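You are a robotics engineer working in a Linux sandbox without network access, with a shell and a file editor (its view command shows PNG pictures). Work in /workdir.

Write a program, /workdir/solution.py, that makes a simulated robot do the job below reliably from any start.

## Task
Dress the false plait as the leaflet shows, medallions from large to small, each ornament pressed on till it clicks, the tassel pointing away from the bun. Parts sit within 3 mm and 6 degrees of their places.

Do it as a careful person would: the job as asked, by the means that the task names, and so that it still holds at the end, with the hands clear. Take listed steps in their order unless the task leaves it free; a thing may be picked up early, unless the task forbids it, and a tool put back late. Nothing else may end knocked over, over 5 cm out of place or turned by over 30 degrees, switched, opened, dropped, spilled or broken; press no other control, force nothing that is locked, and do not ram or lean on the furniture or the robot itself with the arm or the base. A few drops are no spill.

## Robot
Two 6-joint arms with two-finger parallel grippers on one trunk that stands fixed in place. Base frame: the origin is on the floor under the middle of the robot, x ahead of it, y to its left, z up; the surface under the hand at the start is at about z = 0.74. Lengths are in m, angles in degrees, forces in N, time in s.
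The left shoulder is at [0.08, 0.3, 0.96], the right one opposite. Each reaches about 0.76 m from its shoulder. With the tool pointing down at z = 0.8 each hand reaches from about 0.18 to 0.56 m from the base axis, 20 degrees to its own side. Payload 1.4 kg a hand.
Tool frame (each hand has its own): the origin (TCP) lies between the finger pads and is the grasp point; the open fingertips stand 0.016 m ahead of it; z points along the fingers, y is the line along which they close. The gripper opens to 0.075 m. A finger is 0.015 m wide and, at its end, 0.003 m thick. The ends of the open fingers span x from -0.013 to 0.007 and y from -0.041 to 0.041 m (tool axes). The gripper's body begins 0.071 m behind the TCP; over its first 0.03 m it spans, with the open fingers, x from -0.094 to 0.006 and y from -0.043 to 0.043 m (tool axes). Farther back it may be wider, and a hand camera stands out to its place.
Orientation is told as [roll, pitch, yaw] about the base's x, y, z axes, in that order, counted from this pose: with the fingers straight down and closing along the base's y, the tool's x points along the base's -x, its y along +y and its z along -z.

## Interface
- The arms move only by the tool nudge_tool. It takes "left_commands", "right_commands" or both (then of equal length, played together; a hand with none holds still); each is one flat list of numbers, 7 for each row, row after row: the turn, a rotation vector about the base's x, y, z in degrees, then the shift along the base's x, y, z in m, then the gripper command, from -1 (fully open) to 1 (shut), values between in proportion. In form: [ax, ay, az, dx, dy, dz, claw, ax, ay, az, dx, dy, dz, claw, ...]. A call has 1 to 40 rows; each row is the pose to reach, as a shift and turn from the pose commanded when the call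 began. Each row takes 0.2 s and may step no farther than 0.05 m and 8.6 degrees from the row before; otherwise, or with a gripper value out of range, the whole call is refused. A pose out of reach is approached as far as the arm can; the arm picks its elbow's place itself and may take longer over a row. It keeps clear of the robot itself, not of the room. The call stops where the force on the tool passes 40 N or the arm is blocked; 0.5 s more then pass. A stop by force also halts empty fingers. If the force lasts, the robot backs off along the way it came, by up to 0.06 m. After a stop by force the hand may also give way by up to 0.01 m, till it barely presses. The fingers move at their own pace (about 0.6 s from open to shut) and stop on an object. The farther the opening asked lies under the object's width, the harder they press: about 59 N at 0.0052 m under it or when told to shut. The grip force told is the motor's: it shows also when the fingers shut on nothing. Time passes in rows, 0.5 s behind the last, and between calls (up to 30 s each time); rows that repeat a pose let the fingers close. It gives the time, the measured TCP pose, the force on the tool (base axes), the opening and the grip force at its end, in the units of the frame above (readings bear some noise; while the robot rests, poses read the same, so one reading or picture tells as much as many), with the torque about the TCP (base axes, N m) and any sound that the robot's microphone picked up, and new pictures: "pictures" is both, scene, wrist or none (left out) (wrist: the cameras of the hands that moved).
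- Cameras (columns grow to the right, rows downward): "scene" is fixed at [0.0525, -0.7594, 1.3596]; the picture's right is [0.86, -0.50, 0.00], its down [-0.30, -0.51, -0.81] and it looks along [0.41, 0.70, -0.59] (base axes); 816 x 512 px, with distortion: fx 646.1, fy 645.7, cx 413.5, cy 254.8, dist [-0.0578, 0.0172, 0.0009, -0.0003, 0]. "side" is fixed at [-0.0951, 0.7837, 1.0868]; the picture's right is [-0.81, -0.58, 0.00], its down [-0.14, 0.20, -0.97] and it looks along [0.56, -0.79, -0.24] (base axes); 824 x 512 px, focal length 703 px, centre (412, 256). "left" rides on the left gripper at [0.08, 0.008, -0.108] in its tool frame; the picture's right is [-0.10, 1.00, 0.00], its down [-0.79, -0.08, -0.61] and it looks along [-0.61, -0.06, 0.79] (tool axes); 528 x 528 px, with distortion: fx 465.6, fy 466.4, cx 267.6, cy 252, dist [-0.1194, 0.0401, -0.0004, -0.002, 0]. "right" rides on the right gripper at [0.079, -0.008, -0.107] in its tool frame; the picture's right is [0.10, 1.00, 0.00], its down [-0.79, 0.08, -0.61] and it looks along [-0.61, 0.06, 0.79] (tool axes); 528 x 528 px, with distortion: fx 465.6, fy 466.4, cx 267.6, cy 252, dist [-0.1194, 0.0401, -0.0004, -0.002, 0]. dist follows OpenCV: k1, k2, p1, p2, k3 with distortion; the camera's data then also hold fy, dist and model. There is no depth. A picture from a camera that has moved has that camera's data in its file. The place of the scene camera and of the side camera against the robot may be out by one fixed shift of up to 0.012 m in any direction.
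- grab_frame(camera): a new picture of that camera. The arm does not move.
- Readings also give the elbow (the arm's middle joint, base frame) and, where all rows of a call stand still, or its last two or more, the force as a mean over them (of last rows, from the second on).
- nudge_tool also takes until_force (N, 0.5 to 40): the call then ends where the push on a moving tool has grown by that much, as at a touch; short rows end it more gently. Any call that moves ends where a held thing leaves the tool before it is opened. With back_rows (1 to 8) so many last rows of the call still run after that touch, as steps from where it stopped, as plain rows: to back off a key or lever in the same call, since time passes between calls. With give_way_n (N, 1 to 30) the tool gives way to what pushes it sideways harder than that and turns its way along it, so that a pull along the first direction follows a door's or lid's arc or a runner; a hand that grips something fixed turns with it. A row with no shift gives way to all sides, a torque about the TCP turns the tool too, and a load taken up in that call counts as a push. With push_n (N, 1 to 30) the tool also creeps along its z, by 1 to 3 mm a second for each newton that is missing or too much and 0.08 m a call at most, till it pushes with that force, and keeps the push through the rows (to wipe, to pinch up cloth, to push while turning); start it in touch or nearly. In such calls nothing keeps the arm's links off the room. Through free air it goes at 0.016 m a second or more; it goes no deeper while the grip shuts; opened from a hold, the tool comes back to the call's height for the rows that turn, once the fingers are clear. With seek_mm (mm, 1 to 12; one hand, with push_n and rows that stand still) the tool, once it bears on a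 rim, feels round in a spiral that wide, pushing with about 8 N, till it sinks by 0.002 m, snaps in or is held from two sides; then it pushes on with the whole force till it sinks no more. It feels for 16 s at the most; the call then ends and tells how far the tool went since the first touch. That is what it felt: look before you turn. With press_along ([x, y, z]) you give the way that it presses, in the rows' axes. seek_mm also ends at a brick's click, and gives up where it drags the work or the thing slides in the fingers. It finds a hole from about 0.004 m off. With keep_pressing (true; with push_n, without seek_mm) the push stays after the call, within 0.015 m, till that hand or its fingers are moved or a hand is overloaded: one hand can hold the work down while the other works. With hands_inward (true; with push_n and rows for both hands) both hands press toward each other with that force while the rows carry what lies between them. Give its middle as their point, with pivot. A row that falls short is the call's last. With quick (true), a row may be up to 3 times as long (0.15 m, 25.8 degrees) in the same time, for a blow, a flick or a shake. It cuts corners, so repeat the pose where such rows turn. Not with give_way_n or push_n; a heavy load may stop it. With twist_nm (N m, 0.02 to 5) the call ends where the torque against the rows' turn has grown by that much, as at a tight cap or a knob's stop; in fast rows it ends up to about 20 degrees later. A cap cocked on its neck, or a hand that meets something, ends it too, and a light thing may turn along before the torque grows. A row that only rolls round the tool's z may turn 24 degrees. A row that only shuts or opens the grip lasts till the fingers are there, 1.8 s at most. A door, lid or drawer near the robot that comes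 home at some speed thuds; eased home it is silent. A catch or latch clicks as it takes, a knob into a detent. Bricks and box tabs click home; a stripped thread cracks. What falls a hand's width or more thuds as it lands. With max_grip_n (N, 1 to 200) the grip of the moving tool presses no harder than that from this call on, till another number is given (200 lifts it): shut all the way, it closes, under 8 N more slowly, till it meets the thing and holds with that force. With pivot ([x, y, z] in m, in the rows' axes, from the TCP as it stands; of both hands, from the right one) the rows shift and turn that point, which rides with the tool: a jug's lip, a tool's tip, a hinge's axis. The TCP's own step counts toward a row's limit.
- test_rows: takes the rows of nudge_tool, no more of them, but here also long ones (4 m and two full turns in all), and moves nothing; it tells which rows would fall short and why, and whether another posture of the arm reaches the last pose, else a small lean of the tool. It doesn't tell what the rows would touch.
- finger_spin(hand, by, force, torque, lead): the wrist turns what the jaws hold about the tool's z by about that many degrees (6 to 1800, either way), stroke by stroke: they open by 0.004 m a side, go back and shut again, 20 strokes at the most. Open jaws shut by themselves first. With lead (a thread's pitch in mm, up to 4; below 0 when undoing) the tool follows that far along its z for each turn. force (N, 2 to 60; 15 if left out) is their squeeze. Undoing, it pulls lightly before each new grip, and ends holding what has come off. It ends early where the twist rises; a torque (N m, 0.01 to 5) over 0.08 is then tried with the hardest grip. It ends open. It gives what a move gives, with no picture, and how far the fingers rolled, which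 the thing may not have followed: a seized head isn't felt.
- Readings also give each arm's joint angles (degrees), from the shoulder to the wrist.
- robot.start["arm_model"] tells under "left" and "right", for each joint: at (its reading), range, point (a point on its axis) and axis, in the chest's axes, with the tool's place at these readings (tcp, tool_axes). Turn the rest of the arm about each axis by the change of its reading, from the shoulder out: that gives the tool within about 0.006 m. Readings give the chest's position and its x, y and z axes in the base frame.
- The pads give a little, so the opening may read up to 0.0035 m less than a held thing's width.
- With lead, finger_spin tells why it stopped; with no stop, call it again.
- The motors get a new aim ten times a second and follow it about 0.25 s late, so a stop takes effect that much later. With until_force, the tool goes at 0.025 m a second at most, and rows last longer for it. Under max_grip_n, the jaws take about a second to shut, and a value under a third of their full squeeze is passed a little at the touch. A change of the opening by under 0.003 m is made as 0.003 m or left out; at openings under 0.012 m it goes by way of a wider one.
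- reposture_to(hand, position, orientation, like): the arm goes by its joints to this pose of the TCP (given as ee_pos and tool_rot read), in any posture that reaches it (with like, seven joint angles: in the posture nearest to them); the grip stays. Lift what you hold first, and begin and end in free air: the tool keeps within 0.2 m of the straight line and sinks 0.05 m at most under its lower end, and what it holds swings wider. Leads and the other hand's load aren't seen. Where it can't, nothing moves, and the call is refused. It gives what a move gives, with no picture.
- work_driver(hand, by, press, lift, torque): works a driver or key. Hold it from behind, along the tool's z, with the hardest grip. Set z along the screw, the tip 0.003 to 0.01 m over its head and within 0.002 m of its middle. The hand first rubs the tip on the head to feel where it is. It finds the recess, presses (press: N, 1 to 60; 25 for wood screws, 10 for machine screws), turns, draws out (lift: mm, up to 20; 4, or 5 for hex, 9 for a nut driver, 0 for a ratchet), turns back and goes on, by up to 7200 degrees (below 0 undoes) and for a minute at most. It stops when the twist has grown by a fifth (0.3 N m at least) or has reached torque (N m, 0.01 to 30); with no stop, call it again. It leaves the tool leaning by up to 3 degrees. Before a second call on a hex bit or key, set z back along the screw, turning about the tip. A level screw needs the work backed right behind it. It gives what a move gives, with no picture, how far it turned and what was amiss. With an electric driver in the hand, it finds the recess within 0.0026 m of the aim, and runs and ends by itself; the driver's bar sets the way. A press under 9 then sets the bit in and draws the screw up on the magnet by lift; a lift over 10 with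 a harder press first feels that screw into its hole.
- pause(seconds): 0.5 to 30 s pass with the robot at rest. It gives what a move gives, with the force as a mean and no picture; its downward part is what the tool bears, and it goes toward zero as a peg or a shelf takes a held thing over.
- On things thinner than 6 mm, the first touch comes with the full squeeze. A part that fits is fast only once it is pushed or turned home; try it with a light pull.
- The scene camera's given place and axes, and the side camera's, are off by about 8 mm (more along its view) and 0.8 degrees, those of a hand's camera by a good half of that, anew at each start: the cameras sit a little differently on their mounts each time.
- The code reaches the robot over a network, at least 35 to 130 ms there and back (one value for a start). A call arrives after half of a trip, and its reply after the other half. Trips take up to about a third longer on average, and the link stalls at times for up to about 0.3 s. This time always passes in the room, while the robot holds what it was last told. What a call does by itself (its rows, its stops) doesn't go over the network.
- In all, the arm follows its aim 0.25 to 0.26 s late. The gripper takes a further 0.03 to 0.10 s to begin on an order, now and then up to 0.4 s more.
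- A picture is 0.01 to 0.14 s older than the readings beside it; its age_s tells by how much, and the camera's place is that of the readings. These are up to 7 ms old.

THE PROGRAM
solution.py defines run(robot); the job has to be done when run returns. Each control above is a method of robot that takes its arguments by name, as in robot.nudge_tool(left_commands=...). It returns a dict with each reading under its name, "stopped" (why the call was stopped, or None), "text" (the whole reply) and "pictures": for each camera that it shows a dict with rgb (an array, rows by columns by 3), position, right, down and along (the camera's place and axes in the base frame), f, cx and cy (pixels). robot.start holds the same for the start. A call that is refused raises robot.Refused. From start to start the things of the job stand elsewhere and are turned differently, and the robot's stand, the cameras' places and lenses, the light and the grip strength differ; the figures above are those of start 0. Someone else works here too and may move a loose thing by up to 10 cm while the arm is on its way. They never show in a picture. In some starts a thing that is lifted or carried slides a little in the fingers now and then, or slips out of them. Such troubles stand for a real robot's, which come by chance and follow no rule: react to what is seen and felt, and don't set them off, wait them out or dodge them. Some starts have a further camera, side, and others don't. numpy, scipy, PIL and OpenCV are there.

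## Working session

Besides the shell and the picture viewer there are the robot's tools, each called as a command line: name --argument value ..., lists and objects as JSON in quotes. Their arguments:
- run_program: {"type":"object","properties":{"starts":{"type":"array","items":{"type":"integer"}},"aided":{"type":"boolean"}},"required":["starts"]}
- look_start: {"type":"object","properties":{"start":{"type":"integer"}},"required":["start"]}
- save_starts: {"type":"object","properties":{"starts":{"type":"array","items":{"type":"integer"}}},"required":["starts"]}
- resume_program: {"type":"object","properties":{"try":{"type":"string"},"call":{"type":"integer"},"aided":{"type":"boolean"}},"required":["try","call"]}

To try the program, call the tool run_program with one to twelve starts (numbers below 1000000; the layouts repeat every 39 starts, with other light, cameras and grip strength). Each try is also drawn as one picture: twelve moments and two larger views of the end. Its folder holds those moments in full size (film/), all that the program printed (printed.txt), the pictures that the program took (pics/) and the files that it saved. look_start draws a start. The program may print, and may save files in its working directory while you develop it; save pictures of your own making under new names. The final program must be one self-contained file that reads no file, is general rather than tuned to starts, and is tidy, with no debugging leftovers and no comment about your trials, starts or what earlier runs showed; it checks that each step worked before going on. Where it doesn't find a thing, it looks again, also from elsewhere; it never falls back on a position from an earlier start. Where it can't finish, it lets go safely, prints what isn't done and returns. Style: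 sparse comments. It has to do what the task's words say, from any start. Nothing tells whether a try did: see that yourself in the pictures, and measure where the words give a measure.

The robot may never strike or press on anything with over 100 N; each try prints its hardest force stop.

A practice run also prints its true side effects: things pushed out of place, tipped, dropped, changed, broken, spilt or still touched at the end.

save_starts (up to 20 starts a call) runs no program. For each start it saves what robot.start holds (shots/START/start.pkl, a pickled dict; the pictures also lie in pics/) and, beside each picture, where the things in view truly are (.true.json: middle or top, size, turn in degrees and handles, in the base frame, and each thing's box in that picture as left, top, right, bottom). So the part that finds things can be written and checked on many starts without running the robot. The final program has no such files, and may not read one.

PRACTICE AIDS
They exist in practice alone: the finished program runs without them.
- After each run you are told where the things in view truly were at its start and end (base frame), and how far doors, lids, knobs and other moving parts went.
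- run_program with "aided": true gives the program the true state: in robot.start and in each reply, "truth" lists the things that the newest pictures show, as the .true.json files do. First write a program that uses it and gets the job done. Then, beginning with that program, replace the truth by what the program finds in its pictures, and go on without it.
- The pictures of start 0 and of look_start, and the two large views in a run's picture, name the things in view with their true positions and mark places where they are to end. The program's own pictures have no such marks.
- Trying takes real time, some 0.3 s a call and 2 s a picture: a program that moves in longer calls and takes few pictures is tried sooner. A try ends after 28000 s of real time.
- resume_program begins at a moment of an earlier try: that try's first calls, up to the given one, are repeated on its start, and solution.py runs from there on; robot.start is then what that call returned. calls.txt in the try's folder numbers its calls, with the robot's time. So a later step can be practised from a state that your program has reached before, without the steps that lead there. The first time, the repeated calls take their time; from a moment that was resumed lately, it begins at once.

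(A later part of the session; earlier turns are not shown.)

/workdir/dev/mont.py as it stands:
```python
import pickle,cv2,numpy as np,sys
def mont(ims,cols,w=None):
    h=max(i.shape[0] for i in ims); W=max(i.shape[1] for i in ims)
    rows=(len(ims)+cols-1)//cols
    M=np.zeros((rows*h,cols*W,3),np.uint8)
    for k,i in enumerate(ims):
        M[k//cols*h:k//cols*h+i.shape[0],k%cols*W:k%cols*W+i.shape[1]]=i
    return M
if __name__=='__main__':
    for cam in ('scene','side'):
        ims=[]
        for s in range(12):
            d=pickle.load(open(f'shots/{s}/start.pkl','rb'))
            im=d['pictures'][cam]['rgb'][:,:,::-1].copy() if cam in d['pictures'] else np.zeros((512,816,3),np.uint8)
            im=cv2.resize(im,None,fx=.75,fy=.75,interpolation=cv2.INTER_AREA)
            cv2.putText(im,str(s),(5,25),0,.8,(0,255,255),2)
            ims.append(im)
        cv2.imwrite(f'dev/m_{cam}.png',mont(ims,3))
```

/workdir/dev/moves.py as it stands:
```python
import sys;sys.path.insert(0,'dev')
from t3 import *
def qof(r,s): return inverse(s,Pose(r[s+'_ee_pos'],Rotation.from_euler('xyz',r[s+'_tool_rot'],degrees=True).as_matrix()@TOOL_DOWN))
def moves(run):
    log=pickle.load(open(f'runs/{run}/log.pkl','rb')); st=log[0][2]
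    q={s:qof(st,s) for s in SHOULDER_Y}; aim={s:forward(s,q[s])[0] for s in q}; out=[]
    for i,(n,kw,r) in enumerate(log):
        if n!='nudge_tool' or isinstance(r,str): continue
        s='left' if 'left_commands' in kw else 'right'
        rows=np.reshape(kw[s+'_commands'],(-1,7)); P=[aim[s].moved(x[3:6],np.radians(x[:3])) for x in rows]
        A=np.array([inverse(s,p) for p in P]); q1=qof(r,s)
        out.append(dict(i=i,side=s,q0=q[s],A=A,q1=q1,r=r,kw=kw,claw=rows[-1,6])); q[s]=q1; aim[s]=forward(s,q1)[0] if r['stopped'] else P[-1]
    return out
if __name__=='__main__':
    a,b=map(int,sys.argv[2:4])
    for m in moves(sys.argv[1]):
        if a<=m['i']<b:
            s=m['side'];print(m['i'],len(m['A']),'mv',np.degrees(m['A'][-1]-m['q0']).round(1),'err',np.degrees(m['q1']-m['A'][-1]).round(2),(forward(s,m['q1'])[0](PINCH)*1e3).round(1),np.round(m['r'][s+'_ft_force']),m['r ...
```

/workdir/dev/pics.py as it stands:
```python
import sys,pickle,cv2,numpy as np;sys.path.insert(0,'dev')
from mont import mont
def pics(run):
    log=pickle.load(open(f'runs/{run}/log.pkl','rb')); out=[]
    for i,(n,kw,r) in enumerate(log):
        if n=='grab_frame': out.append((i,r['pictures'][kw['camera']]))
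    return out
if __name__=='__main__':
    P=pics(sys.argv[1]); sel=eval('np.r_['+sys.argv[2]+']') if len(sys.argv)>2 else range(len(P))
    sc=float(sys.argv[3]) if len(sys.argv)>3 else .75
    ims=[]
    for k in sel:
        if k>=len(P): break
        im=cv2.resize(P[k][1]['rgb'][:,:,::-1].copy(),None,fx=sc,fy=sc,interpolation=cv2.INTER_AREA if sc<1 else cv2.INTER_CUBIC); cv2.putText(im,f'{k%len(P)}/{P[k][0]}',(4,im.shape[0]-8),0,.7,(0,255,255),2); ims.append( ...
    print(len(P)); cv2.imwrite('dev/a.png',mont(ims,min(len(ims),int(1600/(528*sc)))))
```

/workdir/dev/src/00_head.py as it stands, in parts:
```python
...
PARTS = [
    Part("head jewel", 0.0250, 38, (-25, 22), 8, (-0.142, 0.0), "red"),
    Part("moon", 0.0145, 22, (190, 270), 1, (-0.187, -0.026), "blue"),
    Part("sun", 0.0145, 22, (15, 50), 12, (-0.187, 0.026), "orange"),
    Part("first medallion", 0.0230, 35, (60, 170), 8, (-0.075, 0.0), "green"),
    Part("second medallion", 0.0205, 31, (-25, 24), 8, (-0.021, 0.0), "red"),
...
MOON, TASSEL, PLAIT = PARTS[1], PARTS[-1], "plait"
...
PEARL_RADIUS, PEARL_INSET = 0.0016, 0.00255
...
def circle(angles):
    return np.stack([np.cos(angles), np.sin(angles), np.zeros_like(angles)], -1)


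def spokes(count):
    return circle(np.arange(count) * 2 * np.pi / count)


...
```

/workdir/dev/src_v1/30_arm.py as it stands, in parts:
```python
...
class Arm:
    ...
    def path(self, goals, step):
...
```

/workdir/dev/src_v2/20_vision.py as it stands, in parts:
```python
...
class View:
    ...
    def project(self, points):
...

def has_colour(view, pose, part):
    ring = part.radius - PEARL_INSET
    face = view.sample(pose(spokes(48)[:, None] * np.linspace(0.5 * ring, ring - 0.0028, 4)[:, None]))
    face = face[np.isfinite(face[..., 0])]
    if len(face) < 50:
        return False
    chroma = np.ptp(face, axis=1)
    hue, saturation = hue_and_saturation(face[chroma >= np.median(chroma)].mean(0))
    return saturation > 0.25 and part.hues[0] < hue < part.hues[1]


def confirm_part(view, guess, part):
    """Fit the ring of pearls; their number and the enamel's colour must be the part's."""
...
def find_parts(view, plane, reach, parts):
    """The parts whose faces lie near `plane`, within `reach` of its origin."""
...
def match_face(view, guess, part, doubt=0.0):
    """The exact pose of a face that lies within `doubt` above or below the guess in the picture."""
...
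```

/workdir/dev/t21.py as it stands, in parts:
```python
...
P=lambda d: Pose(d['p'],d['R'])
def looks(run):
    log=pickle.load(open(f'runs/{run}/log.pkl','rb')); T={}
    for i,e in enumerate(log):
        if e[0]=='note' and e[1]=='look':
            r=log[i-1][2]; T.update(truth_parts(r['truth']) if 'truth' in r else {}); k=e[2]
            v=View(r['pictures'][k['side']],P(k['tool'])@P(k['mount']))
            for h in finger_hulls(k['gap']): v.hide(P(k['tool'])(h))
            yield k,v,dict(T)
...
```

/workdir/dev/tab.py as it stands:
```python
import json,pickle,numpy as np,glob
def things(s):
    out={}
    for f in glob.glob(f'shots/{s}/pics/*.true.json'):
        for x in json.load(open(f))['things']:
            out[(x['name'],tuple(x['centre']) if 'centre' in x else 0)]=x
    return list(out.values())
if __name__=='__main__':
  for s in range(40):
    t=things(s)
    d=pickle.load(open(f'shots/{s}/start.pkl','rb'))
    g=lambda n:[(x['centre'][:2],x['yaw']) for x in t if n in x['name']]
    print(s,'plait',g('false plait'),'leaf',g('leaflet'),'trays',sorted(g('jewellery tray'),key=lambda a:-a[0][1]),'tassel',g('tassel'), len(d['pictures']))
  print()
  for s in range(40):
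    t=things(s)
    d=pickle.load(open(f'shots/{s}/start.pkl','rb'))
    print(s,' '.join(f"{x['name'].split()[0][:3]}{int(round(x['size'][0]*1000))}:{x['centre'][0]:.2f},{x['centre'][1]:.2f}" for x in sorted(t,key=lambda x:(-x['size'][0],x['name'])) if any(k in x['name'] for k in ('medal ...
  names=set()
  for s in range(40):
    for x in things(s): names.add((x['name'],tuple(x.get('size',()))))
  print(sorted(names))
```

run_program --starts '[1,15,13,14,22,34,8,4]' --aided true

```text
start 1: the program ran to its end; ended at 496 s after 285 calls; force stops 0; side effects: none; picture: runs/019_start1/film.png
truly, at the start (base frame, m): false plait middle [0.321, -0.107, 0.759], turned 86.0 degrees; large head jewel middle [0.47, -0.505, 0.75], turned -100.0 degrees; sun ornament middle [0.34, 0.203, 0.75], turned -80.0 degrees; moon ornament middle [0.4, -0.406, 0.75], turned -100.0 degrees; large medallion middle [0.411, 0.304, 0.75], turned -80.0 degrees; large medallion middle [0.426, 0.22, 0.75], turned -80.0 degrees; medium medallion middle [0.49, -0.422, 0.75], turned -100.0 degrees; small medallion middle [0.325, 0.292, 0.75], turned -80.0 degrees; small medallion middle [0.374, 0.255, 0.75], turned -80.0 degrees; plait tassel middle [0.392, -0.484, 0.754], turned -100.0 degrees; jewellery tray middle [0.377, 0.255, 0.745], turned -80.0 degrees; jewellery tray middle [0.438, -0.459, 0.745], turned -100.0 degrees; plait leaflet middle [0.528, -0.1, 0.873], turned -90.0 degrees; school bottle middle [0.268, -0.73, 0.813], turned -90.0 degrees; drinking spout middle [0.118, -0.68, 0.755], turned 90.0 degrees; screw lid middle [0.173, -0.745, 0.761], turned 90.0 degrees
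truly, at the end (base frame, m): false plait middle [0.322, -0.106, 0.759], turned 86.0 degrees; large head jewel middle [0.311, -0.248, 0.779], turned -94.0 degrees; sun ornament middle [0.282, -0.291, 0.779], turned -94.0 degrees; moon ornament middle [0.334, -0.295, 0.779], turned 86.0 degrees; large medallion middle [0.316, -0.181, 0.779], turned -94.0 degrees; large medallion middle [0.32, -0.127, 0.779], turned -94.0 degrees; medium medallion middle [0.324, -0.078, 0.779], turned -94.0 degrees; small medallion middle [0.327, -0.034, 0.779], turned -94.0 degrees; small medallion middle [0.329, 0.005, 0.779], turned -94.0 degrees; plait tassel middle [0.334, 0.062, 0.782], turned 86.0 degrees; jewellery tray middle [0.377, 0.255, 0.745], turned -80.0 degrees; jewellery tray middle [0.438, -0.459, 0.745], turned -100.0 degrees; folded uniform t-shirt middle [0.14, 0.555, 0.771], turned -89.0 degrees; plait leaflet middle [0.528, -0.1, 0.873], turned -90.0 degrees; school bottle middle [0.268, -0.73, 0.813], turned -90.0 degrees; drinking spout middle [0.118, -0.68, 0.755], turned 90.0 degrees

start 15: the program ran to its end; ended at 617 s after 358 calls; force stops 0; side effects: none; picture: runs/019_start15/film.png
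truly, at the start (base frame, m): false plait middle [0.443, -0.042, 0.759], turned -92.0 degrees; large head jewel middle [0.672, -0.45, 0.75], turned -91.0 degrees; sun ornament middle [0.496, 0.275, 0.75], turned -91.0 degrees; moon ornament middle [0.586, -0.364, 0.75], turned -91.0 degrees; large medallion middle [0.584, 0.361, 0.75], turned -91.0 degrees; large medallion middle [0.584, 0.276, 0.75], turned -91.0 degrees; medium medallion middle [0.678, -0.365, 0.75], turned -91.0 degrees; small medallion middle [0.497, 0.365, 0.75], turned -91.0 degrees; small medallion middle [0.539, 0.319, 0.75], turned -91.0 degrees; plait tassel middle [0.592, -0.442, 0.754], turned -91.0 degrees; folded uniform t-shirt middle [0.29, 0.605, 0.771], turned -89.0 degrees; folded uniform t-shirt middle [0.293, 0.609, 0.75], turned -91.0 degrees; jewellery tray middle [0.542, 0.319, 0.745], turned -91.0 degrees; plait leaflet middle [0.693, -0.059, 0.873], turned -87.0 degrees
truly, at the end (base frame, m): false plait middle [0.443, -0.042, 0.759], turned -92.0 degrees; large head jewel middle [0.447, 0.1, 0.779], turned -91.0 degrees; sun ornament middle [0.475, 0.144, 0.779], turned -91.0 degrees; moon ornament middle [0.423, 0.145, 0.779], turned -76.0 degrees; large medallion middle [0.445, 0.033, 0.779], turned -92.0 degrees; large medallion middle [0.444, -0.021, 0.779], turned -91.0 degrees; medium medallion middle [0.442, -0.07, 0.779], turned -91.0 degrees; small medallion middle [0.441, -0.114, 0.779], turned -92.0 degrees; small medallion middle [0.44, -0.153, 0.779], turned -91.0 degrees; plait tassel middle [0.438, -0.211, 0.782], turned -91.0 degrees; folded uniform t-shirt middle [0.29, 0.605, 0.771], turned -89.0 degrees; folded uniform t-shirt middle [0.293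, 0.609, 0.75], turned -91.0 degrees; drinking spout middle [0.268, -0.63, 0.755], turned 90.0 degrees; jewellery tray middle [0.542, 0.319, 0.745], turned -91.0 degrees; school bottle middle [0.418, -0.68, 0.813], turned -90.0 degrees; screw lid middle [0.323, -0.695, 0.761], turned 90.0 degrees
Setback c18 the head jewel is not where it was
Setback c151 the second medallion is not where it was
Setback c261 the fifth medallion is held too near its edge
Setback c319 the tassel is not where it was
Setback c323 the tassel has moved

start 13: the program ran to its end; ended at 482 s after 300 calls; force stops 0; side effects: none; picture: runs/019_start13/film.png
truly, at the start (base frame, m): false plait middle [0.315, -0.092, 0.759], turned -86.0 degrees; large head jewel middle [0.388, -0.511, 0.75], turned -94.0 degrees; sun ornament middle [0.282, 0.21, 0.75], turned -90.0 degrees; moon ornament middle [0.308, -0.42, 0.75], turned -94.0 degrees; large medallion middle [0.369, 0.296, 0.75], turned -90.0 degrees; large medallion middle [0.37, 0.211, 0.75], turned -90.0 degrees; medium medallion middle [0.399, -0.426, 0.75], turned -94.0 degrees; small medallion middle [0.282, 0.3, 0.75], turned -90.0 degrees; small medallion middle [0.324, 0.255, 0.75], turned -90.0 degrees; plait tassel middle [0.309, -0.498, 0.754], turned -94.0 degrees; jewellery tray middle [0.327, 0.255, 0.745], turned -90.0 degrees; jewellery tray middle [0.351, -0.468, 0.745], turned -94.0 degrees; school bottle middle [0.268, -0.73, 0.813], turned -90.0 degrees; drinking spout middle [0.118, -0.68, 0.755], turned 90.0 degrees; screw lid middle [0.173, -0.745, 0.761], turned 90.0 degrees; plait leaflet middle [0.522, -0.119, 0.873], turned -94.0 degrees
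truly, at the end (base frame, m): false plait middle [0.316, -0.092, 0.759], turned -86.0 degrees; large head jewel middle [0.306, 0.05, 0.779], turned -85.0 degrees; sun ornament middle [0.328, 0.097, 0.779], turned -86.0 degrees; moon ornament middle [0.276, 0.093, 0.779], turned -86.0 degrees; large medallion middle [0.31, -0.017, 0.779], turned -86.0 degrees; large medallion middle [0.314, -0.071, 0.779], turned -86.0 degrees; medium medallion middle [0.318, -0.12, 0.779], turned -86.0 degrees; small medallion middle [0.321, -0.164, 0.779], turned -86.0 degrees; small medallion middle [0.323, -0.203, 0.779], turned -86.0 degrees; plait tassel middle [0.328, -0.26, 0.782], turned -85.0 degrees; jewellery tray middle [0.351, -0.468, 0.745], turned -94.0 degrees; jewellery tray middle [0.327, 0.255, 0.745], turned -90.0 degrees; folded uniform t-shirt middle [0.14, 0.555, 0.771], turned -89.0 degrees; folded uniform t-shirt middle [0.143, 0.559, 0.75], turned -91.0 degrees; plait leaflet middle [0.522, -0.119, 0.873], turned -94.0 degrees; school bottle middle [0.268, -0.73, 0.813], turned -90.0 degrees

start 14: the program ran to its end; ended at 481 s after 288 calls; force stops 0; side effects: none; picture: runs/019_start14/film.png
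truly, at the start (base frame, m): false plait middle [0.316, -0.002, 0.759], turned -91.0 degrees; large head jewel middle [0.386, -0.408, 0.75], turned -92.0 degrees; sun ornament middle [0.283, 0.307, 0.75], turned -86.0 degrees; moon ornament middle [0.301, -0.32, 0.75], turned -92.0 degrees; large medallion middle [0.364, 0.4, 0.75], turned -86.0 degrees; large medallion middle [0.37, 0.315, 0.75], turned -86.0 degrees; medium medallion middle [0.393, -0.323, 0.75], turned -92.0 degrees; small medallion middle [0.277, 0.397, 0.75], turned -86.0 degrees; small medallion middle [0.322, 0.355, 0.75], turned -86.0 degrees; plait tassel middle [0.306, -0.398, 0.754], turned -92.0 degrees; jewellery tray middle [0.347, -0.367, 0.745], turned -92.0 degrees; jewellery tray middle [0.325, 0.355, 0.745], turned -86.0 degrees; school bottle middle [0.268, -0.63, 0.813], turned -90.0 degrees; plait leaflet middle [0.533, 0.015, 0.873], turned -90.0 degrees; dust cap middle [0.068, -0.655, 0.764], turned 90.0 degrees; bottle leaflet middle [0.467, -0.76, 0.873], turned -90.0 degrees
truly, at the end (base frame, m): false plait middle [0.316, -0.002, 0.759], turned -91.0 degrees; large head jewel middle [0.318, 0.14, 0.779], turned -90.0 degrees; sun ornament middle [0.345, 0.184, 0.779], turned -91.0 degrees; moon ornament middle [0.293, 0.185, 0.779], turned -94.0 degrees; large medallion middle [0.317, 0.073, 0.779], turned -91.0 degrees; large medallion middle [0.316, 0.019, 0.779], turned -91.0 degrees; medium medallion middle [0.316, -0.03, 0.779], turned -91.0 degrees; small medallion middle [0.315, -0.074, 0.779], turned -91.0 degrees; small medallion middle [0.314, -0.113, 0.779], turned -91.0 degrees; plait tassel middle [0.314, -0.171, 0.782], turned -90.0 degrees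; jewellery tray middle [0.347, -0.367, 0.745], turned -92.0 degrees; jewellery tray middle [0.325, 0.355, 0.745], turned -86.0 degrees; school bottle middle [0.268, -0.63, 0.813], turned -90.0 degrees; folded uniform t-shirt middle [0.14, 0.655, 0.771], turned -89.0 degrees; dust cap middle [0.068, -0.655, 0.764], turned 90.0 degrees; bottle leaflet middle [0.467, -0.76, 0.873], turned -90.0 degrees
Setback c50 the moon has moved

start 22: the program ran to its end; ended at 545 s after 320 calls; force stops 0; side effects: none; picture: runs/019_start22/film.png
truly, at the start (base frame, m): false plait middle [0.309, -0.038, 0.759], turned -85.0 degrees; large head jewel middle [0.439, -0.438, 0.75], turned -79.0 degrees; sun ornament middle [0.333, 0.267, 0.75], turned -86.0 degrees; moon ornament middle [0.337, -0.371, 0.75], turned -79.0 degrees; large medallion middle [0.413, 0.36, 0.75], turned -86.0 degrees; large medallion middle [0.42, 0.275, 0.75], turned -86.0 degrees; medium medallion middle [0.428, -0.354, 0.75], turned -79.0 degrees; small medallion middle [0.326, 0.357, 0.75], turned -86.0 degrees; small medallion middle [0.371, 0.315, 0.75], turned -86.0 degrees; plait tassel middle [0.359, -0.446, 0.754], turned -79.0 degrees; jewellery tray middle [0.374, 0.315, 0.745], turned -86.0 degrees; jewellery tray middle [0.392, -0.406, 0.745], turned -79.0 degrees; school bottle middle [0.268, -0.68, 0.813], turned -90.0 degrees; drinking spout middle [0.118, -0.63, 0.755], turned 90.0 degrees; screw lid middle [0.173, -0.695, 0.761], turned 90.0 degrees; plait leaflet middle [0.52, -0.062, 0.873], turned -93.0 degrees
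truly, at the end (base frame, m): false plait middle [0.31, -0.038, 0.759], turned -85.0 degrees; large head jewel middle [0.297, 0.103, 0.779], turned -85.0 degrees; sun ornament middle [0.319, 0.15, 0.779], turned -85.0 degrees; moon ornament middle [0.267, 0.146, 0.779], turned -85.0 degrees; large medallion middle [0.303, 0.037, 0.779], turned -85.0 degrees; large medallion middle [0.308, -0.017, 0.779], turned -85.0 degrees; medium medallion middle [0.312, -0.066, 0.779], turned -85.0 degrees; small medallion middle [0.316, -0.11, 0.779], turned -85.0 degrees; small medallion middle [0.319, -0.149, 0.779], turned -85.0 degrees; plait tassel middle [0.324, -0.207, 0.782], turned -85.0 degrees; jewellery tray middle [0.374, 0.315, 0.745], turned -86.0 degrees; jewellery tray middle [0.392, -0.406, 0.745], turned -79.0 degrees; school bottle middle [0.268, -0.68, 0.813], turned -90.0 degrees; folded uniform t-shirt middle [0.14, 0.605, 0.771], turned -89.0 degrees; folded uniform t-shirt middle [0.143, 0.609, 0.75], turned -91.0 degrees; drinking spout middle [0.118, -0.63, 0.755], turned 90.0 degrees
Setback c166 the plait could not be made out from close by

start 34: the program ran to its end; ended at 585 s after 361 calls; force stops 0; side effects: none; picture: runs/019_start34/film.png
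truly, at the start (base frame, m): false plait middle [0.503, 0.064, 0.759], turned -89.0 degrees; large head jewel middle [0.569, -0.334, 0.75], turned -102.0 degrees; sun ornament middle [0.457, 0.373, 0.75], turned -86.0 degrees; moon ornament middle [0.501, -0.233, 0.75], turned -102.0 degrees; large medallion middle [0.538, 0.465, 0.75], turned -86.0 degrees; large medallion middle [0.545, 0.38, 0.75], turned -86.0 degrees; medium medallion middle [0.591, -0.252, 0.75], turned -102.0 degrees; small medallion middle [0.451, 0.463, 0.75], turned -86.0 degrees; small medallion middle [0.496, 0.42, 0.75], turned -86.0 degrees; plait tassel middle [0.492, -0.311, 0.754], turned -102.0 degrees; drinking spout middle [0.268, -0.53, 0.755], turned 90.0 degrees; school bottle middle [0.418, -0.58, 0.813], turned -90.0 degrees; folded uniform t-shirt middle [0.29, 0.705, 0.771], turned -89.0 degrees; screw lid middle [0.323, -0.595, 0.761], turned 90.0 degrees; dust cap middle [0.218, -0.605, 0.764], turned 90.0 degrees; folded uniform t-shirt middle [0.293, 0.709, 0.75], turned -91.0 degrees
truly, at the end (base frame, m): false plait middle [0.503, 0.064, 0.759], turned -89.0 degrees; large head jewel middle [0.5, 0.206, 0.779], turned -89.0 degrees; sun ornament middle [0.524, 0.252, 0.779], turned -89.0 degrees; moon ornament middle [0.472, 0.25, 0.779], turned -89.0 degrees; large medallion middle [0.501, 0.139, 0.779], turned -89.0 degrees; large medallion middle [0.502, 0.085, 0.779], turned -89.0 degrees; medium medallion middle [0.504, 0.036, 0.779], turned -88.0 degrees; small medallion middle [0.505, -0.008, 0.779], turned -89.0 degrees; small medallion middle [0.506, -0.047, 0.779], turned -89.0 degrees; plait tassel middle [0.507, -0.105, 0.782], turned -89.0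 degrees; drinking spout middle [0.268, -0.53, 0.755], turned 90.0 degrees; school bottle middle [0.418, -0.58, 0.813], turned -90.0 degrees; screw lid middle [0.323, -0.595, 0.761], turned 90.0 degrees; jewellery tray middle [0.499, 0.421, 0.745], turned -86.0 degrees; dust cap middle [0.218, -0.605, 0.764], turned 90.0 degrees; jewellery tray middle [0.538, -0.286, 0.745], turned -102.0 degrees

start 8: the program ran to its end; ended at 662 s after 405 calls; force stops 0; side effects: none; picture: runs/019_start8/film.png
truly, at the start (base frame, m): false plait middle [0.491, 0.061, 0.759], turned -91.0 degrees; large head jewel middle [0.594, -0.351, 0.75], turned -110.0 degrees; sun ornament middle [0.479, 0.376, 0.75], turned -97.0 degrees; moon ornament middle [0.543, -0.241, 0.75], turned -110.0 degrees; large medallion middle [0.575, 0.453, 0.75], turned -97.0 degrees; large medallion middle [0.566, 0.368, 0.75], turned -97.0 degrees; medium medallion middle [0.629, -0.273, 0.75], turned -110.0 degrees; small medallion middle [0.489, 0.466, 0.75], turned -97.0 degrees; small medallion middle [0.526, 0.416, 0.75], turned -97.0 degrees; plait tassel middle [0.522, -0.317, 0.754], turned -110.0 degrees; drinking spout middle [0.318, -0.53, 0.755], turned 90.0 degrees; dust cap middle [0.268, -0.605, 0.764], turned 90.0 degrees; screw lid middle [0.373, -0.595, 0.761], turned 90.0 degrees; school bottle middle [0.468, -0.58, 0.813], turned -90.0 degrees; jewellery tray middle [0.529, 0.416, 0.745], turned -97.0 degrees; jewellery tray middle [0.571, -0.3, 0.745], turned -110.0 degrees
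truly, at the end (base frame, m): false plait middle [0.49, 0.061, 0.759], turned -91.0 degrees; large head jewel middle [0.493, 0.203, 0.779], turned -91.0 degrees; sun ornament middle [0.52, 0.248, 0.779], turned -91.0 degrees; moon ornament middle [0.468, 0.249, 0.779], turned -91.0 degrees; large medallion middle [0.492, 0.136, 0.779], turned -91.0 degrees; large medallion middle [0.491, 0.082, 0.779], turned -91.0 degrees; medium medallion middle [0.49, 0.033, 0.779], turned -91.0 degrees; small medallion middle [0.489, -0.011, 0.779], turned -90.0 degrees; small medallion middle [0.488, -0.05, 0.779], turned -91.0 degrees; plait tassel middle [0.487, -0.108, 0.782], turned -91.0 degrees; drinking spout middle [0.318, -0.53, 0.755], turned 90.0 degrees; dust cap middle [0.268, -0.605, 0.764], turned 90.0 degrees; screw lid middle [0.373, -0.595, 0.761], turned 90.0 degrees; school bottle middle [0.468, -0.58, 0.813], turned -90.0 degrees; jewellery tray middle [0.529, 0.417, 0.745], turned -96.0 degrees; jewellery tray middle [0.571, -0.3, 0.745], turned -110.0 degrees
Seek fifth False [0.001, -0.0009, 0.0008]

start 4: the program ran to its end; ended at 577 s after 354 calls; force stops 0; side effects: none; picture: runs/019_start4/film.png
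truly, at the start (base frame, m): false plait middle [0.513, -0.16, 0.759], turned -88.0 degrees; large head jewel middle [0.576, -0.547, 0.75], turned -87.0 degrees; sun ornament middle [0.522, 0.141, 0.75], turned -86.0 degrees; moon ornament middle [0.485, -0.466, 0.75], turned -87.0 degrees; large medallion middle [0.603, 0.233, 0.75], turned -86.0 degrees; large medallion middle [0.61, 0.149, 0.75], turned -86.0 degrees; medium medallion middle [0.577, -0.461, 0.75], turned -87.0 degrees; small medallion middle [0.516, 0.231, 0.75], turned -86.0 degrees; small medallion middle [0.561, 0.188, 0.75], turned -86.0 degrees; plait tassel middle [0.496, -0.544, 0.754], turned -87.0 degrees; folded uniform t-shirt middle [0.34, 0.505, 0.771], turned -89.0 degrees; jewellery tray middle [0.534, -0.509, 0.745], turned -87.0 degrees; dust cap middle [0.268, -0.805, 0.764], turned 90.0 degrees; school bottle middle [0.468, -0.78, 0.813], turned -90.0 degrees; jewellery tray middle [0.564, 0.189, 0.745], turned -86.0 degrees
truly, at the end (base frame, m): false plait middle [0.513, -0.16, 0.759], turned -88.0 degrees; large head jewel middle [0.508, -0.018, 0.779], turned -89.0 degrees; sun ornament middle [0.533, 0.028, 0.779], turned -88.0 degrees; moon ornament middle [0.481, 0.026, 0.779], turned -72.0 degrees; large medallion middle [0.51, -0.085, 0.779], turned -88.0 degrees; large medallion middle [0.512, -0.139, 0.779], turned -88.0 degrees; medium medallion middle [0.514, -0.188, 0.779], turned -88.0 degrees; small medallion middle [0.515, -0.232, 0.779], turned -87.0 degrees; small medallion middle [0.516, -0.271, 0.779], turned -88.0 degrees; plait tassel middle [0.518, -0.329, 0.782], turned -88.0 degrees; folded uniform t-shirt middle [0.34, 0.505, 0.771], turned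 -89.0 degrees; jewellery tray middle [0.534, -0.509, 0.745], turned -87.0 degrees; jewellery tray middle [0.564, 0.189, 0.745], turned -86.0 degrees
```

```bash
cd /workdir; for s in 15 4 14; do echo == $s; sed -n '/plan moon/,/true moon/p' runs/019_start$s/out.txt | grep -v settle | cut -c1-125; done
```

```text
== 15
plan moon call 53 right [27. 27.  0.] None
#16  see moon 0.96 jump [ 1.6 -0.4 -2.  -0.  -0.3 -0.1] res [-0.8 -0.5  1. ] off [-1.   0.4 -0.7 -1.  -2.  -4. ] 
#17  see moon 0.95 jump [ 0.6 -0.3 -0.7 -0.7  0.5 -0.8] res [-0.1  0.   0.1] off [-1.   0.3 -0.5 -1.1 -1.8 -4. ] 
#18  held change [-0.3  0.2 -0.6 -0.7  0.7  0.3] pinch in part [ 0.5 -0.1 -3.3] gap -1.0
  see plait 59.00 jump [ 0.4  0.1  0.8  0.2  0.4 -0. ] res [-0.2  0.  -0.2] off [-0.9  0.4 -0.5 -1.2 -2.  -3.9] 
#19  held change [ 0.   0.2 -0.1  0.1  0.3  0.1] pinch in part [ 0.7 -0.1 -3.1] gap -1.0
  see plait 51.00 jump [-0.6  0.9  0.2  0.1  0.1  0.1] res [ 0.1 -0.  -0.1] off [-1.   0.5 -0.5 -1.2 -2.  -3.8] 
#20  held change [ 0.1  0.1 -0.  -0.2 -0.  -0. ] pinch in part [ 0.7 -0.2 -3.1] gap -1.0
  press [-0.4  1.3 -1.2] True 4
#21  see plait 53.00 jump [-0.2  0.3  0.6 -0.  -0.   0.2] res [ 0.1  0.1 -0.1] off [-1.   0.5 -0.5 -1.3 -2.  -3.8] 
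  see moon 0.94 jump [ 0.9  0.2  0.  -0.  -0.3 -0.3] res [-0.1 -0.   0.1] off [-1.   0.5 -0.5 -1.3 -2.  -3.8] 
  misfit 1.8 mm -0.5 deg
true moon [-0.2 -0.5  0.2  0.   0.  16. ] 0
== 4
plan moon call 43 right [20. 20.  0.] None
#14  see moon 0.97 jump [ 0.4 -1.6 -5.  -0.1 -0.5  0.1] res [-1.4 -0.6  2.1] off [ 1.7  0.1 -0.7 -2.9  2.5  1.4] 
#15  see moon 0.96 jump [  0.5  -0.8  -1.4  -0.4   0.6 -16.4] res [-0.4 -0.2  0.5] off [ 1.6 -0.2 -0.5 -3.   2.6  1.4] 
#16  held change [ 0.1  0.1 -0.2 -0.5 -0.2 -0.2] pinch in part [ 0.2 -0.6 -3.1] gap -1.2
  see plait 34.00 jump [-1.8  0.8  4.8 -0.   0.  -0.4] res [ 0.1 -0.2 -0.5] off [ 1.5  0.2 -0.3 -3.3  2.7  1.7] 
#17  held change [ 0.1  0.  -0.1 -0.   0.2  0. ] pinch in part [ 0.2 -0.7 -3. ] gap -1.2
  see plait 25.00 jump [ 0.2  2.8  0.7  0.2 -1.4  0.6] res [0.9 0.2 0.1] off [ 1.   0.4 -0.7 -2.9  3.3  2. ] 
#18  held change [ 0.1  0.1 -0.2 -0.  -0.   0. ] pinch in part [ 0.3 -0.8 -2.8] gap -1.2
  press [ 0.7 -0.1 -0.5] True 3
#19  see plait 62.00 jump [ 0.8 -0.1 -1.2  0.4  0.7 -0. ] res [-0.4  0.4 -0.4] off [ 1.1  0.4 -0.7 -3.   3.   2. ] 
  see moon 0.96 jump [ 1.2  0.5  0.   0.2 -0.4  0.2] res [-0.1 -0.   0.1] off [ 1.1  0.4 -0.7 -2.9  3.   2. ] 
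  misfit 0.5 mm 0.1 deg
true moon [-0.   0.5  0.2  0.   0.  16. ] 0
== 14
plan moon call 46 right [58. 20.  0.] None
#14  see moon 0.97 jump [-2.1  2.  -5.  -0.9  0.6 -0.1] res [-0.7 -1.4  2. ] off [-0.9  0.8  0.   3.5 -0.2 -0.6] 
#15  see moon 0.95 jump [ 20.6 -19.9  -2.   -1.2   0.8  -2.8] res [-0.4 -0.5  0.7] off [-1.1  0.4  0.2  3.5  0.2 -0.7] 

Setback c50 the moon has moved
plan moon call 50 right [85. 20. -0.] None
#16  see moon 0.96 jump [-0.7 -0.8 -1.6 -0.6  0.1 -0.2] res [ 0.  -0.3  0.7] off [-1.2  0.3  0.1  3.8  0.4 -0.5] 
#17  see moon 0.94 jump [-0.4  1.8 -1.5 -0.3  0.5  0.1] res [ 0.  -1.1  1. ] off [-1.3  0.3 -0.   3.8  0.5 -0.4] 
#18  held change [-0.6  0.4  2.1  0.6  0.7  4.2] pinch in part [ 0.3  0.6 -4.8] gap -1.0
  see plait 48.00 jump [ 3.5  2.3  5.2  1.2  0.1 -0.3] res [-0.2  0.3 -0.2] off [-0.8  1.1  0.1  3.8  0.2 -0.2] 
#19  held change [-0.1 -0.1  0.  -0.2 -0.7 -2.9] pinch in part [ 0.2  0.6 -4.8] gap -1.0
  see plait 38.00 jump [-0.4  0.1  0.7 -0.   0.   0.2] res [ 0.1  0.2 -0.2] off [-0.9  1.2  0.1  3.8  0.2 -0.1] 
#20  held change [ 0.  -0.1  0.  -0.2  0.6  1.5] pinch in part [ 0.1  0.6 -4.9] gap -1.0
  press [-1.6  1.7 -0.6] True 4
#21  see plait 44.00 jump [ 0.6 -0.1 -0.7  0.4  0.4 -0.1] res [-0.3  0.5 -0.3] off [-0.8  1.2  0.1  3.8  0.  -0.1] 
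  see moon 0.94 jump [ 2.3 -0.8 -0.2 -0.8  0.4 -2.7] res [ 0.   0.2 -0.2] off [-0.8  1.2  0.1  3.8  0.  -0.1] 
  misfit 1.2 mm -2.6 deg
true moon [-0.6 -0.3  0.2  0.   0.  -3. ] 0
```

```bash
cd /workdir && grep -n -B3 -A2 "Setback" runs/019_start15/out.txt | grep -v "^[0-9]*-$" | cut -c1-135;  grep -n -B12 -A2 "Setback" runs/019_start22/out.txt | cut -c1-135; grep -B12 -A12 Seek runs/019_start8/out.txt | cut -c1-135
```

```text
6-  see tassel 0.94 jump new res [ 0.4 -0.1 -0.4] off [-1.1  0.5 -1.1 -1.4 -2.3 -2.8] 
7-plan head call 16 right [-1. 41.  0.] None
8-#8
9:Setback c18 the head jewel is not where it was
10-#9  see head 0.96 jump [-3.4 -6.4  3.6 -1.3  0.4 89.4] res [ 2.1 -0.1 -1.5] off [-0.6  0.4 -0.8 -1.3 -2.2 -3.9] 
11-plan head call 20 right [-2. 41. -0.] None
--
85-plan second call 147 left [-62.  27.   0.] None
86-#36  see second 0.96 jump [-4.2 -0.7 -6.   0.1  1.1 -0.5] res [-0.1  0.5  0.6] off [-1.2 -0.2 -1.1 -5.   0.3 -0.9] 
87-#37
88:Setback c151 the second medallion is not where it was
89-#38  see second 0.97 jump [ 4.8  0.3  5.3 -0.8 -1.4 90.3] res [-0.2  0.   0. ] off [-1.1  0.  -0.5 -4.9  0.2 -1.1] 
90-plan second call 153 left [-63.  27.   0.] None
--
146-#59  held change [-0.1 -0.   0.3  0.4  0.7 -0.1] pinch in part [-0.2 -0.1 -2.8] gap -1.5
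147-  see plait 104.00 jump [-0.4 -1.6  3.3 -0.2  0.1  0.2] res [-0.1  0.1 -0.4] off [-1.3  0.2 -0.5 -4.8  0.5 -0.9] 
148-#60
149:Setback c261 the fifth medallion is held too near its edge
150-plan fifth call 265 left [-17.  20.   0.] [ 0.41 -0.08  0.77]
151-#61  see fifth 0.93 jump [ -3.9   5.9  -9.4   0.6  -0.2 -10.3] res [ 0. -0. -0.] off [-1.2  0.2 -0.5 -4.8  0.4 -0.8] 
--
178-plan tassel call 315 right [-62.  20.   0.] None
179-#72  see tassel 0.95 jump [-29.8   4.2 -20.9   0.4   4.9  -0.2] res [ 0.8 -0.5 -1.7] off [-1.  -1.4 -2.6 -2.6 -2.2 -4.3] 
180-#73
181:Setback c319 the tassel is not where it was
182-#74  see tassel 0.95 jump [30.  -8.6 31.  -1.4 -6.  -0.1] res [ 14.2  -2.1 -14.3] off [-1.1 -0.6 -1.2 -2.6 -2.3 -4.5] 
183-plan tassel call 321 right [-33.  27.   0.] None
184-#75  see tassel 0.95 jump [-15.7   3.7  13.7  -0.8  -3.4   0.1] res [ 1.4 -0.8 -1.7] off [-1.2 -0.2  0.3 -2.4 -2.3 -4.5] 
186:Setback c323 the tassel has moved
187-plan tassel call 323 right [-63.  27.  -0.] None
188-#76  see tassel 0.95 jump [-0.9  1.   1.8 -1.  -0.9 -0.2] res [ 0.4 -0.7 -0.8] off [-1.3 -0.2  0.4 -2.2 -2.1 -4.4] 
89-#38  held change [-0.   0.  -0.1  0.3  0.7 -0.1] pinch in part [-0.1  0.3 -4.4] gap -1.2
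90-  see plait 162.00 jump [-2.3 -0.2  0.5 -0.1  0.9 -0.1] res [-0.6 -0.1 -0.5] off [ 1.9 -0.5  1.4  1.2 -0.   0.3] 
91-#39  held change [ 0.1 -0.1 -0.  -0.7 -0.3  0. ] pinch in part [-0.2  0.3 -4.4] gap -1.2
92-#40  held change [-0.   0.  -0.   0.4  0.7 -0.1] pinch in part [-0.2  0.3 -4.3] gap -1.2
93-  see plait 159.00 jump [ 0.2  1.   0.  -0.   0.5  0.1] res [-0.8 -0.4 -0.2] off [ 1.7 -0.5  1.4  1.1  0.1  0.4] 
94-#41  held change [ 0.1 -0.1 -0.  -0.7 -0.3  0.1] pinch in part [-0.3  0.2 -4.3] gap -1.2
95-#42  held change [-0.1  0.  -0.   0.3  0.7 -0.1] pinch in part [-0.2  0.2 -4.3] gap -1.2
96-  see plait 160.00 jump [ 0.2 -0.4  0.1 -0.1  0.3  0. ] res [-0.6  0.  -0.1] off [ 1.7 -0.5  1.4  1.1  0.2  0.5] 
97-#43  held change [ 0.1 -0.1  0.  -0.7 -0.3  0.1] pinch in part [-0.4  0.2 -4.3] gap -1.2
98-#44  held change [-0.1  0.  -0.   0.3  0.6 -0.1] pinch in part [-0.3  0.2 -4.2] gap -1.2
99-  see plait 160.00 jump [-0.3 -0.1 -0.1  0.   0.2 -0.1] res [-0.2  0.1 -0. ] off [ 1.7 -0.5  1.4  1.   0.2  0.5] 
100-
101:Setback c166 the plait could not be made out from close by
102-plan second call 170 left [-84.  20.   0.] None
103-#45  see second 0.95 jump [ 1.3  0.6 -0.9  0.8 -1.  -0.2] res [ 0.  -0.1 -0.1] off [ 1.7 -0.3  1.7  1.2 -0.1  0.8] 
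#63  see fifth 0.90 jump [ 0.4 -0.7 -0.8  0.8 -0.3  0.2] res [-0.2  0.3  0.4] off [ 1.6 -0.1  0.5  0.1 -0.6 -3.2] 
  settle [-0.4  0.3 -0. ] -> [-0.4  0.3 -0. ] 0
  settle [-0.3 -0.3  3.3] -> [0.3 0.7 0.9] 2
#64  held change [-0.2 -0.1  0.1  1.3 -0.   0.2] pinch in part [-0.2 -0.1 -2.9] gap -1.4
  see plait 102.00 jump [-2.7 -1.6  2.1 -0.   0.5  0.6] res [-0.2  0.1 -0.4] off [ 1.7  0.   0.7 -0.3 -0.5 -3.9] 
#65  held change [-0.   0.1  0.1  0.  -0.   0. ] pinch in part [-0.2 -0.  -3. ] gap -1.4
  see plait 88.00 jump [ 0.1 -0.9  0.1 -0.   0.2 -0.1] res [-0.2  0.2  0.1] off [ 1.8  0.1  0.7 -0.3 -0.5 -3.9] 
#66  held change [-0.1  0.1  0.1  0.  -0.2  0.1] pinch in part [-0.1  0.  -3. ] gap -1.4
  settle [-0.3  0.8  3.9] -> [-0.7  0.1  0.8] 3
  settle [-0.7  0.1  6.3] -> [ 3.1 -2.7  5.9] 5
  ! stopped in row 3 (left hand): the arm was blocked; the commanded pose is now the measured one
  press [ 3.6 -3.1  5.8] False 8
Seek fifth False [0.001, -0.0009, 0.0008]
  ! stopped in row 3 (left hand): the arm was blocked; the commanded pose is now the measured one
  press [ 1.   0.9 -0.4] False 6
#67  held change [ 0.2 -0.1  0.3  3.8  4.7 -0.1] pinch in part [-0.   0.1 -3.4] gap -1.4
  see plait 99.00 jump [-0.5 -0.4  0.6  0.1  0.2 -0. ] res [-0.1  0.1 -0.3] off [ 1.8  0.1  0.7 -0.4 -0.5 -3.9] 
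#68  held change [ 0.   0.   0.   0.2  0.1 -0. ] pinch in part [-0.   0.1 -3.4] gap -1.4
  see plait 83.00 jump [-0.  -0.5  0.9  0.   0.1 -0. ] res [-0.   0.  -0.2] off [ 1.8  0.1  0.8 -0.4 -0.5 -3.9] 
#69  held change [-0.   0.   0.  -0.2 -0.1  0. ] pinch in part [ 0.   0.1 -3.4] gap -1.4
  settle [-2.9  3.4 -1.1] -> [ 0.3  0.2 -0.4] 4
  settle [0.3 0.2 5.1] -> [-0.3  0.4  0.3] 5
  press [-1.  -0.3  0.1] True 5
#70  see plait 104.00 jump [ 0.4  0.1  0.1 -0.  -0.  -0. ] res [-0. -0. -0.] off [ 1.8  0.1  0.8 -0.4 -0.5 -3.9] 
  see fifth 0.91 jump [ 1.   0.8  0.7 -0.3 -0.5  0.1] res [-0.1  0.1  0.1] off [ 1.8  0.1  0.8 -0.4 -0.5 -3.9] 
```

```bash
cd /workdir
python3 dev/pics.py 019_start15 8,37,59,60,72,73 .75; cp dev/a.png dev/b.png; python3 dev/pics.py 019_start22 38,39 .75; python3 - <<'E'
import cv2
a=cv2.imread('/workdir/dev/a.png');b=cv2.imread('/workdir/dev/b.png');b[-a.shape[0]:,-a.shape[1]:]=a;cv2.imwrite('/workdir/dev/a.png',b)
E
```

```text
82
75
```

View /workdir/dev/a.png

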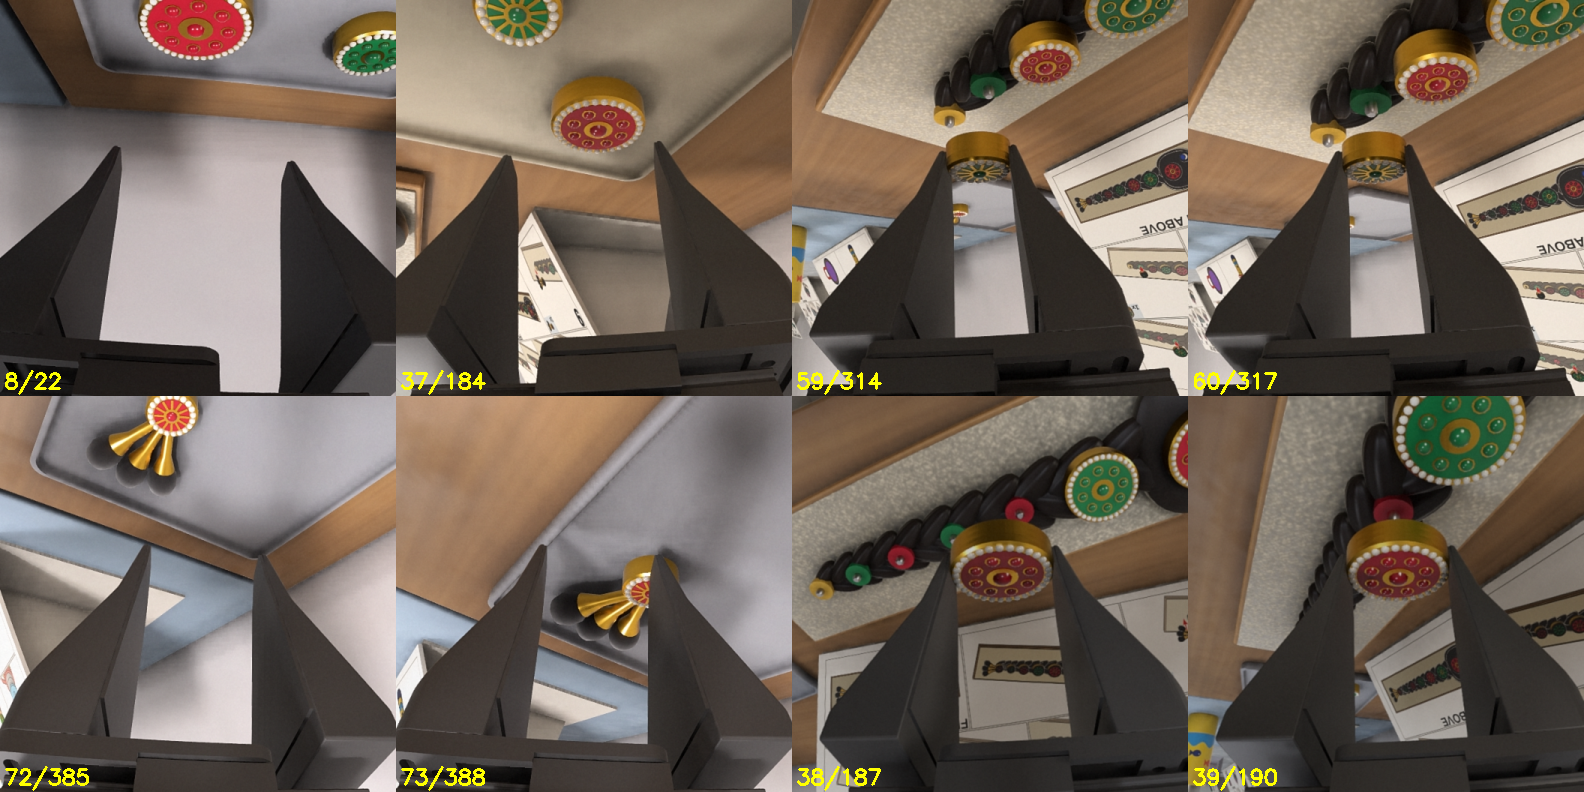

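```bash
cd /workdir && cat > dev/t23.py <<'E'
import sys;sys.path.insert(0,'dev')
from t21 import *
import t3
nm=lambda p:p.name.split()[0]
def get(run,n):
    for k,v,T in looks(run):
        if k['n']==n: return k,v,T
S=np.array([1e3]*3+[57.3]*3)
def spy(name,fmt):
    f=getattr(t3,name)
    def g(*a,**k):
        r=f(*a,**k); print('   ',name,fmt(r,*a)); return r
    setattr(t3,name,g)
E
python3 - <<'E'
import sys;sys.path.insert(0,'dev')
from t23 import *
for run,n in (('019_start15',8),('019_start15',36),('019_start15',37),('019_start15',72)):
    k,v,T=get(run,n); part=PARTS[k['dressed']]; e=P(k['map'][nm(part)])
    print(n,'map',e.p*1e3,'true',T[part].p*1e3,'pix',v.project(e.p), 'tool',P(k['tool']).p*1e3)
    for s in (t3.find_parts(v,e,.05,[part]).get(part),t3.match_face(v,e,part,.008),t3.confirm_part(v,e,part)):
        print('  ',s and ((s.pose-e)*S,round(s.support,2),np.sqrt(np.diag(s.covariance))*S))
E
python3 dev/moves.py 019_start15 380 392 | cut -c1-170
```

```text
8 map [ 682.02 -465.15  756.03] true [ 672. -450.  756.] pix [286.69  36.21] tool [ 675.11 -465.95  830.88]
   None
   None
   None
36 map [608.31 264.81 756.01] true [584. 276. 756.] pix [214.55  43.82] tool [614.67 269.63 838.68]
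   (array([-4.24, -0.65, -5.97,  0.11,  1.09, -0.47]), np.float32(0.96), array([0.1 , 0.32, 0.41, 0.4 , 0.36, 0.38]))
   (array([-4.25, -0.6 , -5.88,  0.01,  1.06, -0.48]), np.float32(0.96), array([0.1 , 0.31, 0.41, 0.41, 0.36, 0.39]))
   None
37 map [608.14 264.84 755.94] true [584. 276. 756.] pix [248.78 153.49] tool [605.26 269.51 791.51]
   None
   None
   None
72 map [ 597.2  -435.97  756.  ] true [ 592.37 -421.    756.  ] pix [287.78 107.84] tool [ 591.13 -432.71  824.04]
   (array([-29.84,   4.25, -20.9 ,   0.39,   4.89,  -0.19]), np.float32(0.95), array([0.14, 0.38, 0.67, 0.61, 0.61, 0.32]))
   None
   None
380 3 mv [ -5.   52.4 -13.4   6.2 -11.5  11.9] err [  5.14 -52.46  13.28  -6.37  11.47 -11.86] [ 439.5 -156.7  779.9] [ 0.  0. -1.] 
381 11 mv [ -5.1  42.   -4.7   8.2 -11.4  11.8] err [  5.08 -47.15   0.58   1.3   11.49 -11.72] [ 438.6 -157.   827. ] [ 1.  0. -0.] 
384 27 mv [-55.6  79.6 -87.4  56.   -1.1  -9.2] err [ 23.38 -31.2    2.34 -12.86 -11.25 -31.03] [ 587.2 -418.4  809.3] [ 2. -1. -2.] 
387 9 mv [-24.2  38.   -2.3  10.7   9.   30.4] err [ 23.93 -44.85  26.96 -23.59  -8.95 -29.6 ] [ 558.6 -415.2  761.5] [-10.   3.   1.] 
390 21 mv [-16.4  28.2  -5.2  20.6 -11.8  69.1] err [ 13.95 -47.49  17.37  -8.63  27.44 -17.8 ] [ 483.9 -406.4  873.8] [ 1. -1. -2.] 
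```

```bash
cd /workdir && python3 - <<'E'
import sys;sys.path.insert(0,'dev')
from t23 import *
import glob
for run in sorted(glob.glob('runs/019*')):
    last={}
    for k,v,T in looks(run[5:]):
        for p in T:
            if p in last and np.linalg.norm(T[p].p-last[p].p)>.004 and not (p!='plait' and (PARTS.index(p)<k['dressed'] or PARTS.index(p)==k['dressed'] and (k['hold'] or last[p].p[2]>.762))): print(run[5:],k['n'],k['by'],p if p=='plait' else nm(p),'cur',nm(PARTS[min(k['dressed'],8)]),(T[p]-last[p])*S)
        last=T
k,v,T=get('019_start15',72); e=P(k['map']['tassel']); s=t3.find_parts(v,e,.05,[TASSEL])[TASSEL]
im=cv2.resize(np.nan_to_num(v.rgb[:130,130:330,::-1]).astype(np.uint8),None,fx=4,fy=4,interpolation=cv2.INTER_CUBIC)
for p in v.project(s.pose(spokes(20)*(TASSEL.radius-PEARL_INSET))): cv2.circle(im,tuple(((p-[130,0]+.5)*4).astype(int)),3,(255,0,0),-1)
print(np.linalg.norm(s.pose.p-v.camera.p))
k,v,T=get('019_start15',37); e=P(k['map']['second'])
im2=cv2.resize(np.nan_to_num(v.rgb[90:220,170:370,::-1]).astype(np.uint8),None,fx=4,fy=4,interpolation=cv2.INTER_CUBIC)
for p in v.project(e(spokes(31)*(PARTS[4].radius-PEARL_INSET))): cv2.circle(im2,tuple(((p-[170,90]+.5)*4).astype(int)),3,(255,0,0),-1)
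cv2.imwrite('dev/a.png',np.hstack([im,im2]))
spy('has_colour',lambda r,v,p,pa:(r,(p-e)[:3]*1e3)); spy('fit',lambda r,*a:r and r.support); spy('match_face',lambda r,*a:r and r.support)
t3.find_parts(v,e,.05,[PARTS[4]])
E
```

```text
019_start14 15 pick moon cur moon [ 21. -23.   0.   0.   0.  -3.]
0.18577055276609222
    has_colour (np.True_, array([6.25, 0.6 , 6.93]))
    fit 32
    fit 32
    fit 32
    fit 31
    has_colour (np.True_, array([ 18.14, -32.12, -12.68]))
    fit 17
    fit 18
    fit 18
    fit 17
    has_colour (np.True_, array([  6.08, -17.03,  -1.87]))
    fit 11
    fit 15
    fit 24
    fit 23
    has_colour (np.True_, array([ 12.81, -26.67,  -8.81]))
    fit 13
    fit 14
    fit 14
    fit 15
    has_colour (np.True_, array([ 25.13, -19.73, -12.68]))
    fit 11
    fit 16
    fit 23
    fit 24
    has_colour (np.True_, array([ 20.57, -31.45, -12.68]))
    fit 18
    fit 15
    fit 15
    fit 15
    has_colour (np.False_, array([-40.77,  38.12,  -8.81]))
    has_colour (np.True_, array([ 25.73, -23.74, -12.68]))
    fit 10
    fit 21
    fit 23
    fit 24
    has_colour (np.True_, array([ 9.07, -7.97,  6.93]))
    fit 6
    fit 7
    fit 10
    fit 14
    has_colour (np.True_, array([ -3.5 , -15.13,  -8.81]))
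    fit None
    has_colour (np.True_, array([ 26.36, -26.96, -12.68]))
    fit 9
    fit 7
    fit 10
    fit 18
    has_colour (np.False_, array([-40.8 ,  32.11, -12.68]))
    has_colour (np.False_, array([-33.42,  36.53, -12.68]))
    has_colour (np.True_, array([  8.21, -23.67, -12.68]))
    fit 10
    fit 22
    fit 24
    fit 24
    has_colour (np.False_, array([-35.61,  52.05,   4.18]))
    has_colour (np.True_, array([  8.37, -17.1 ,   1.26]))
    fit 7
    fit 9
    fit 12
    fit 16
    has_colour (np.False_, array([14.41,  6.19, -5.22]))
    has_colour (np.True_, array([ 23.74, -15.68, -12.68]))
    fit 6
    fit 15
    fit 25
    fit 24
    has_colour (np.True_, array([ 33.03, -20.91, -12.68]))
    fit 7
    fit 6
    fit 13
    fit 15
    has_colour (np.False_, array([-29.52,  34.74, -12.68]))
    has_colour (np.True_, array([ 5.51, -6.14,  9.51]))
    fit 7
    fit 10
    fit 9
    fit 8
```

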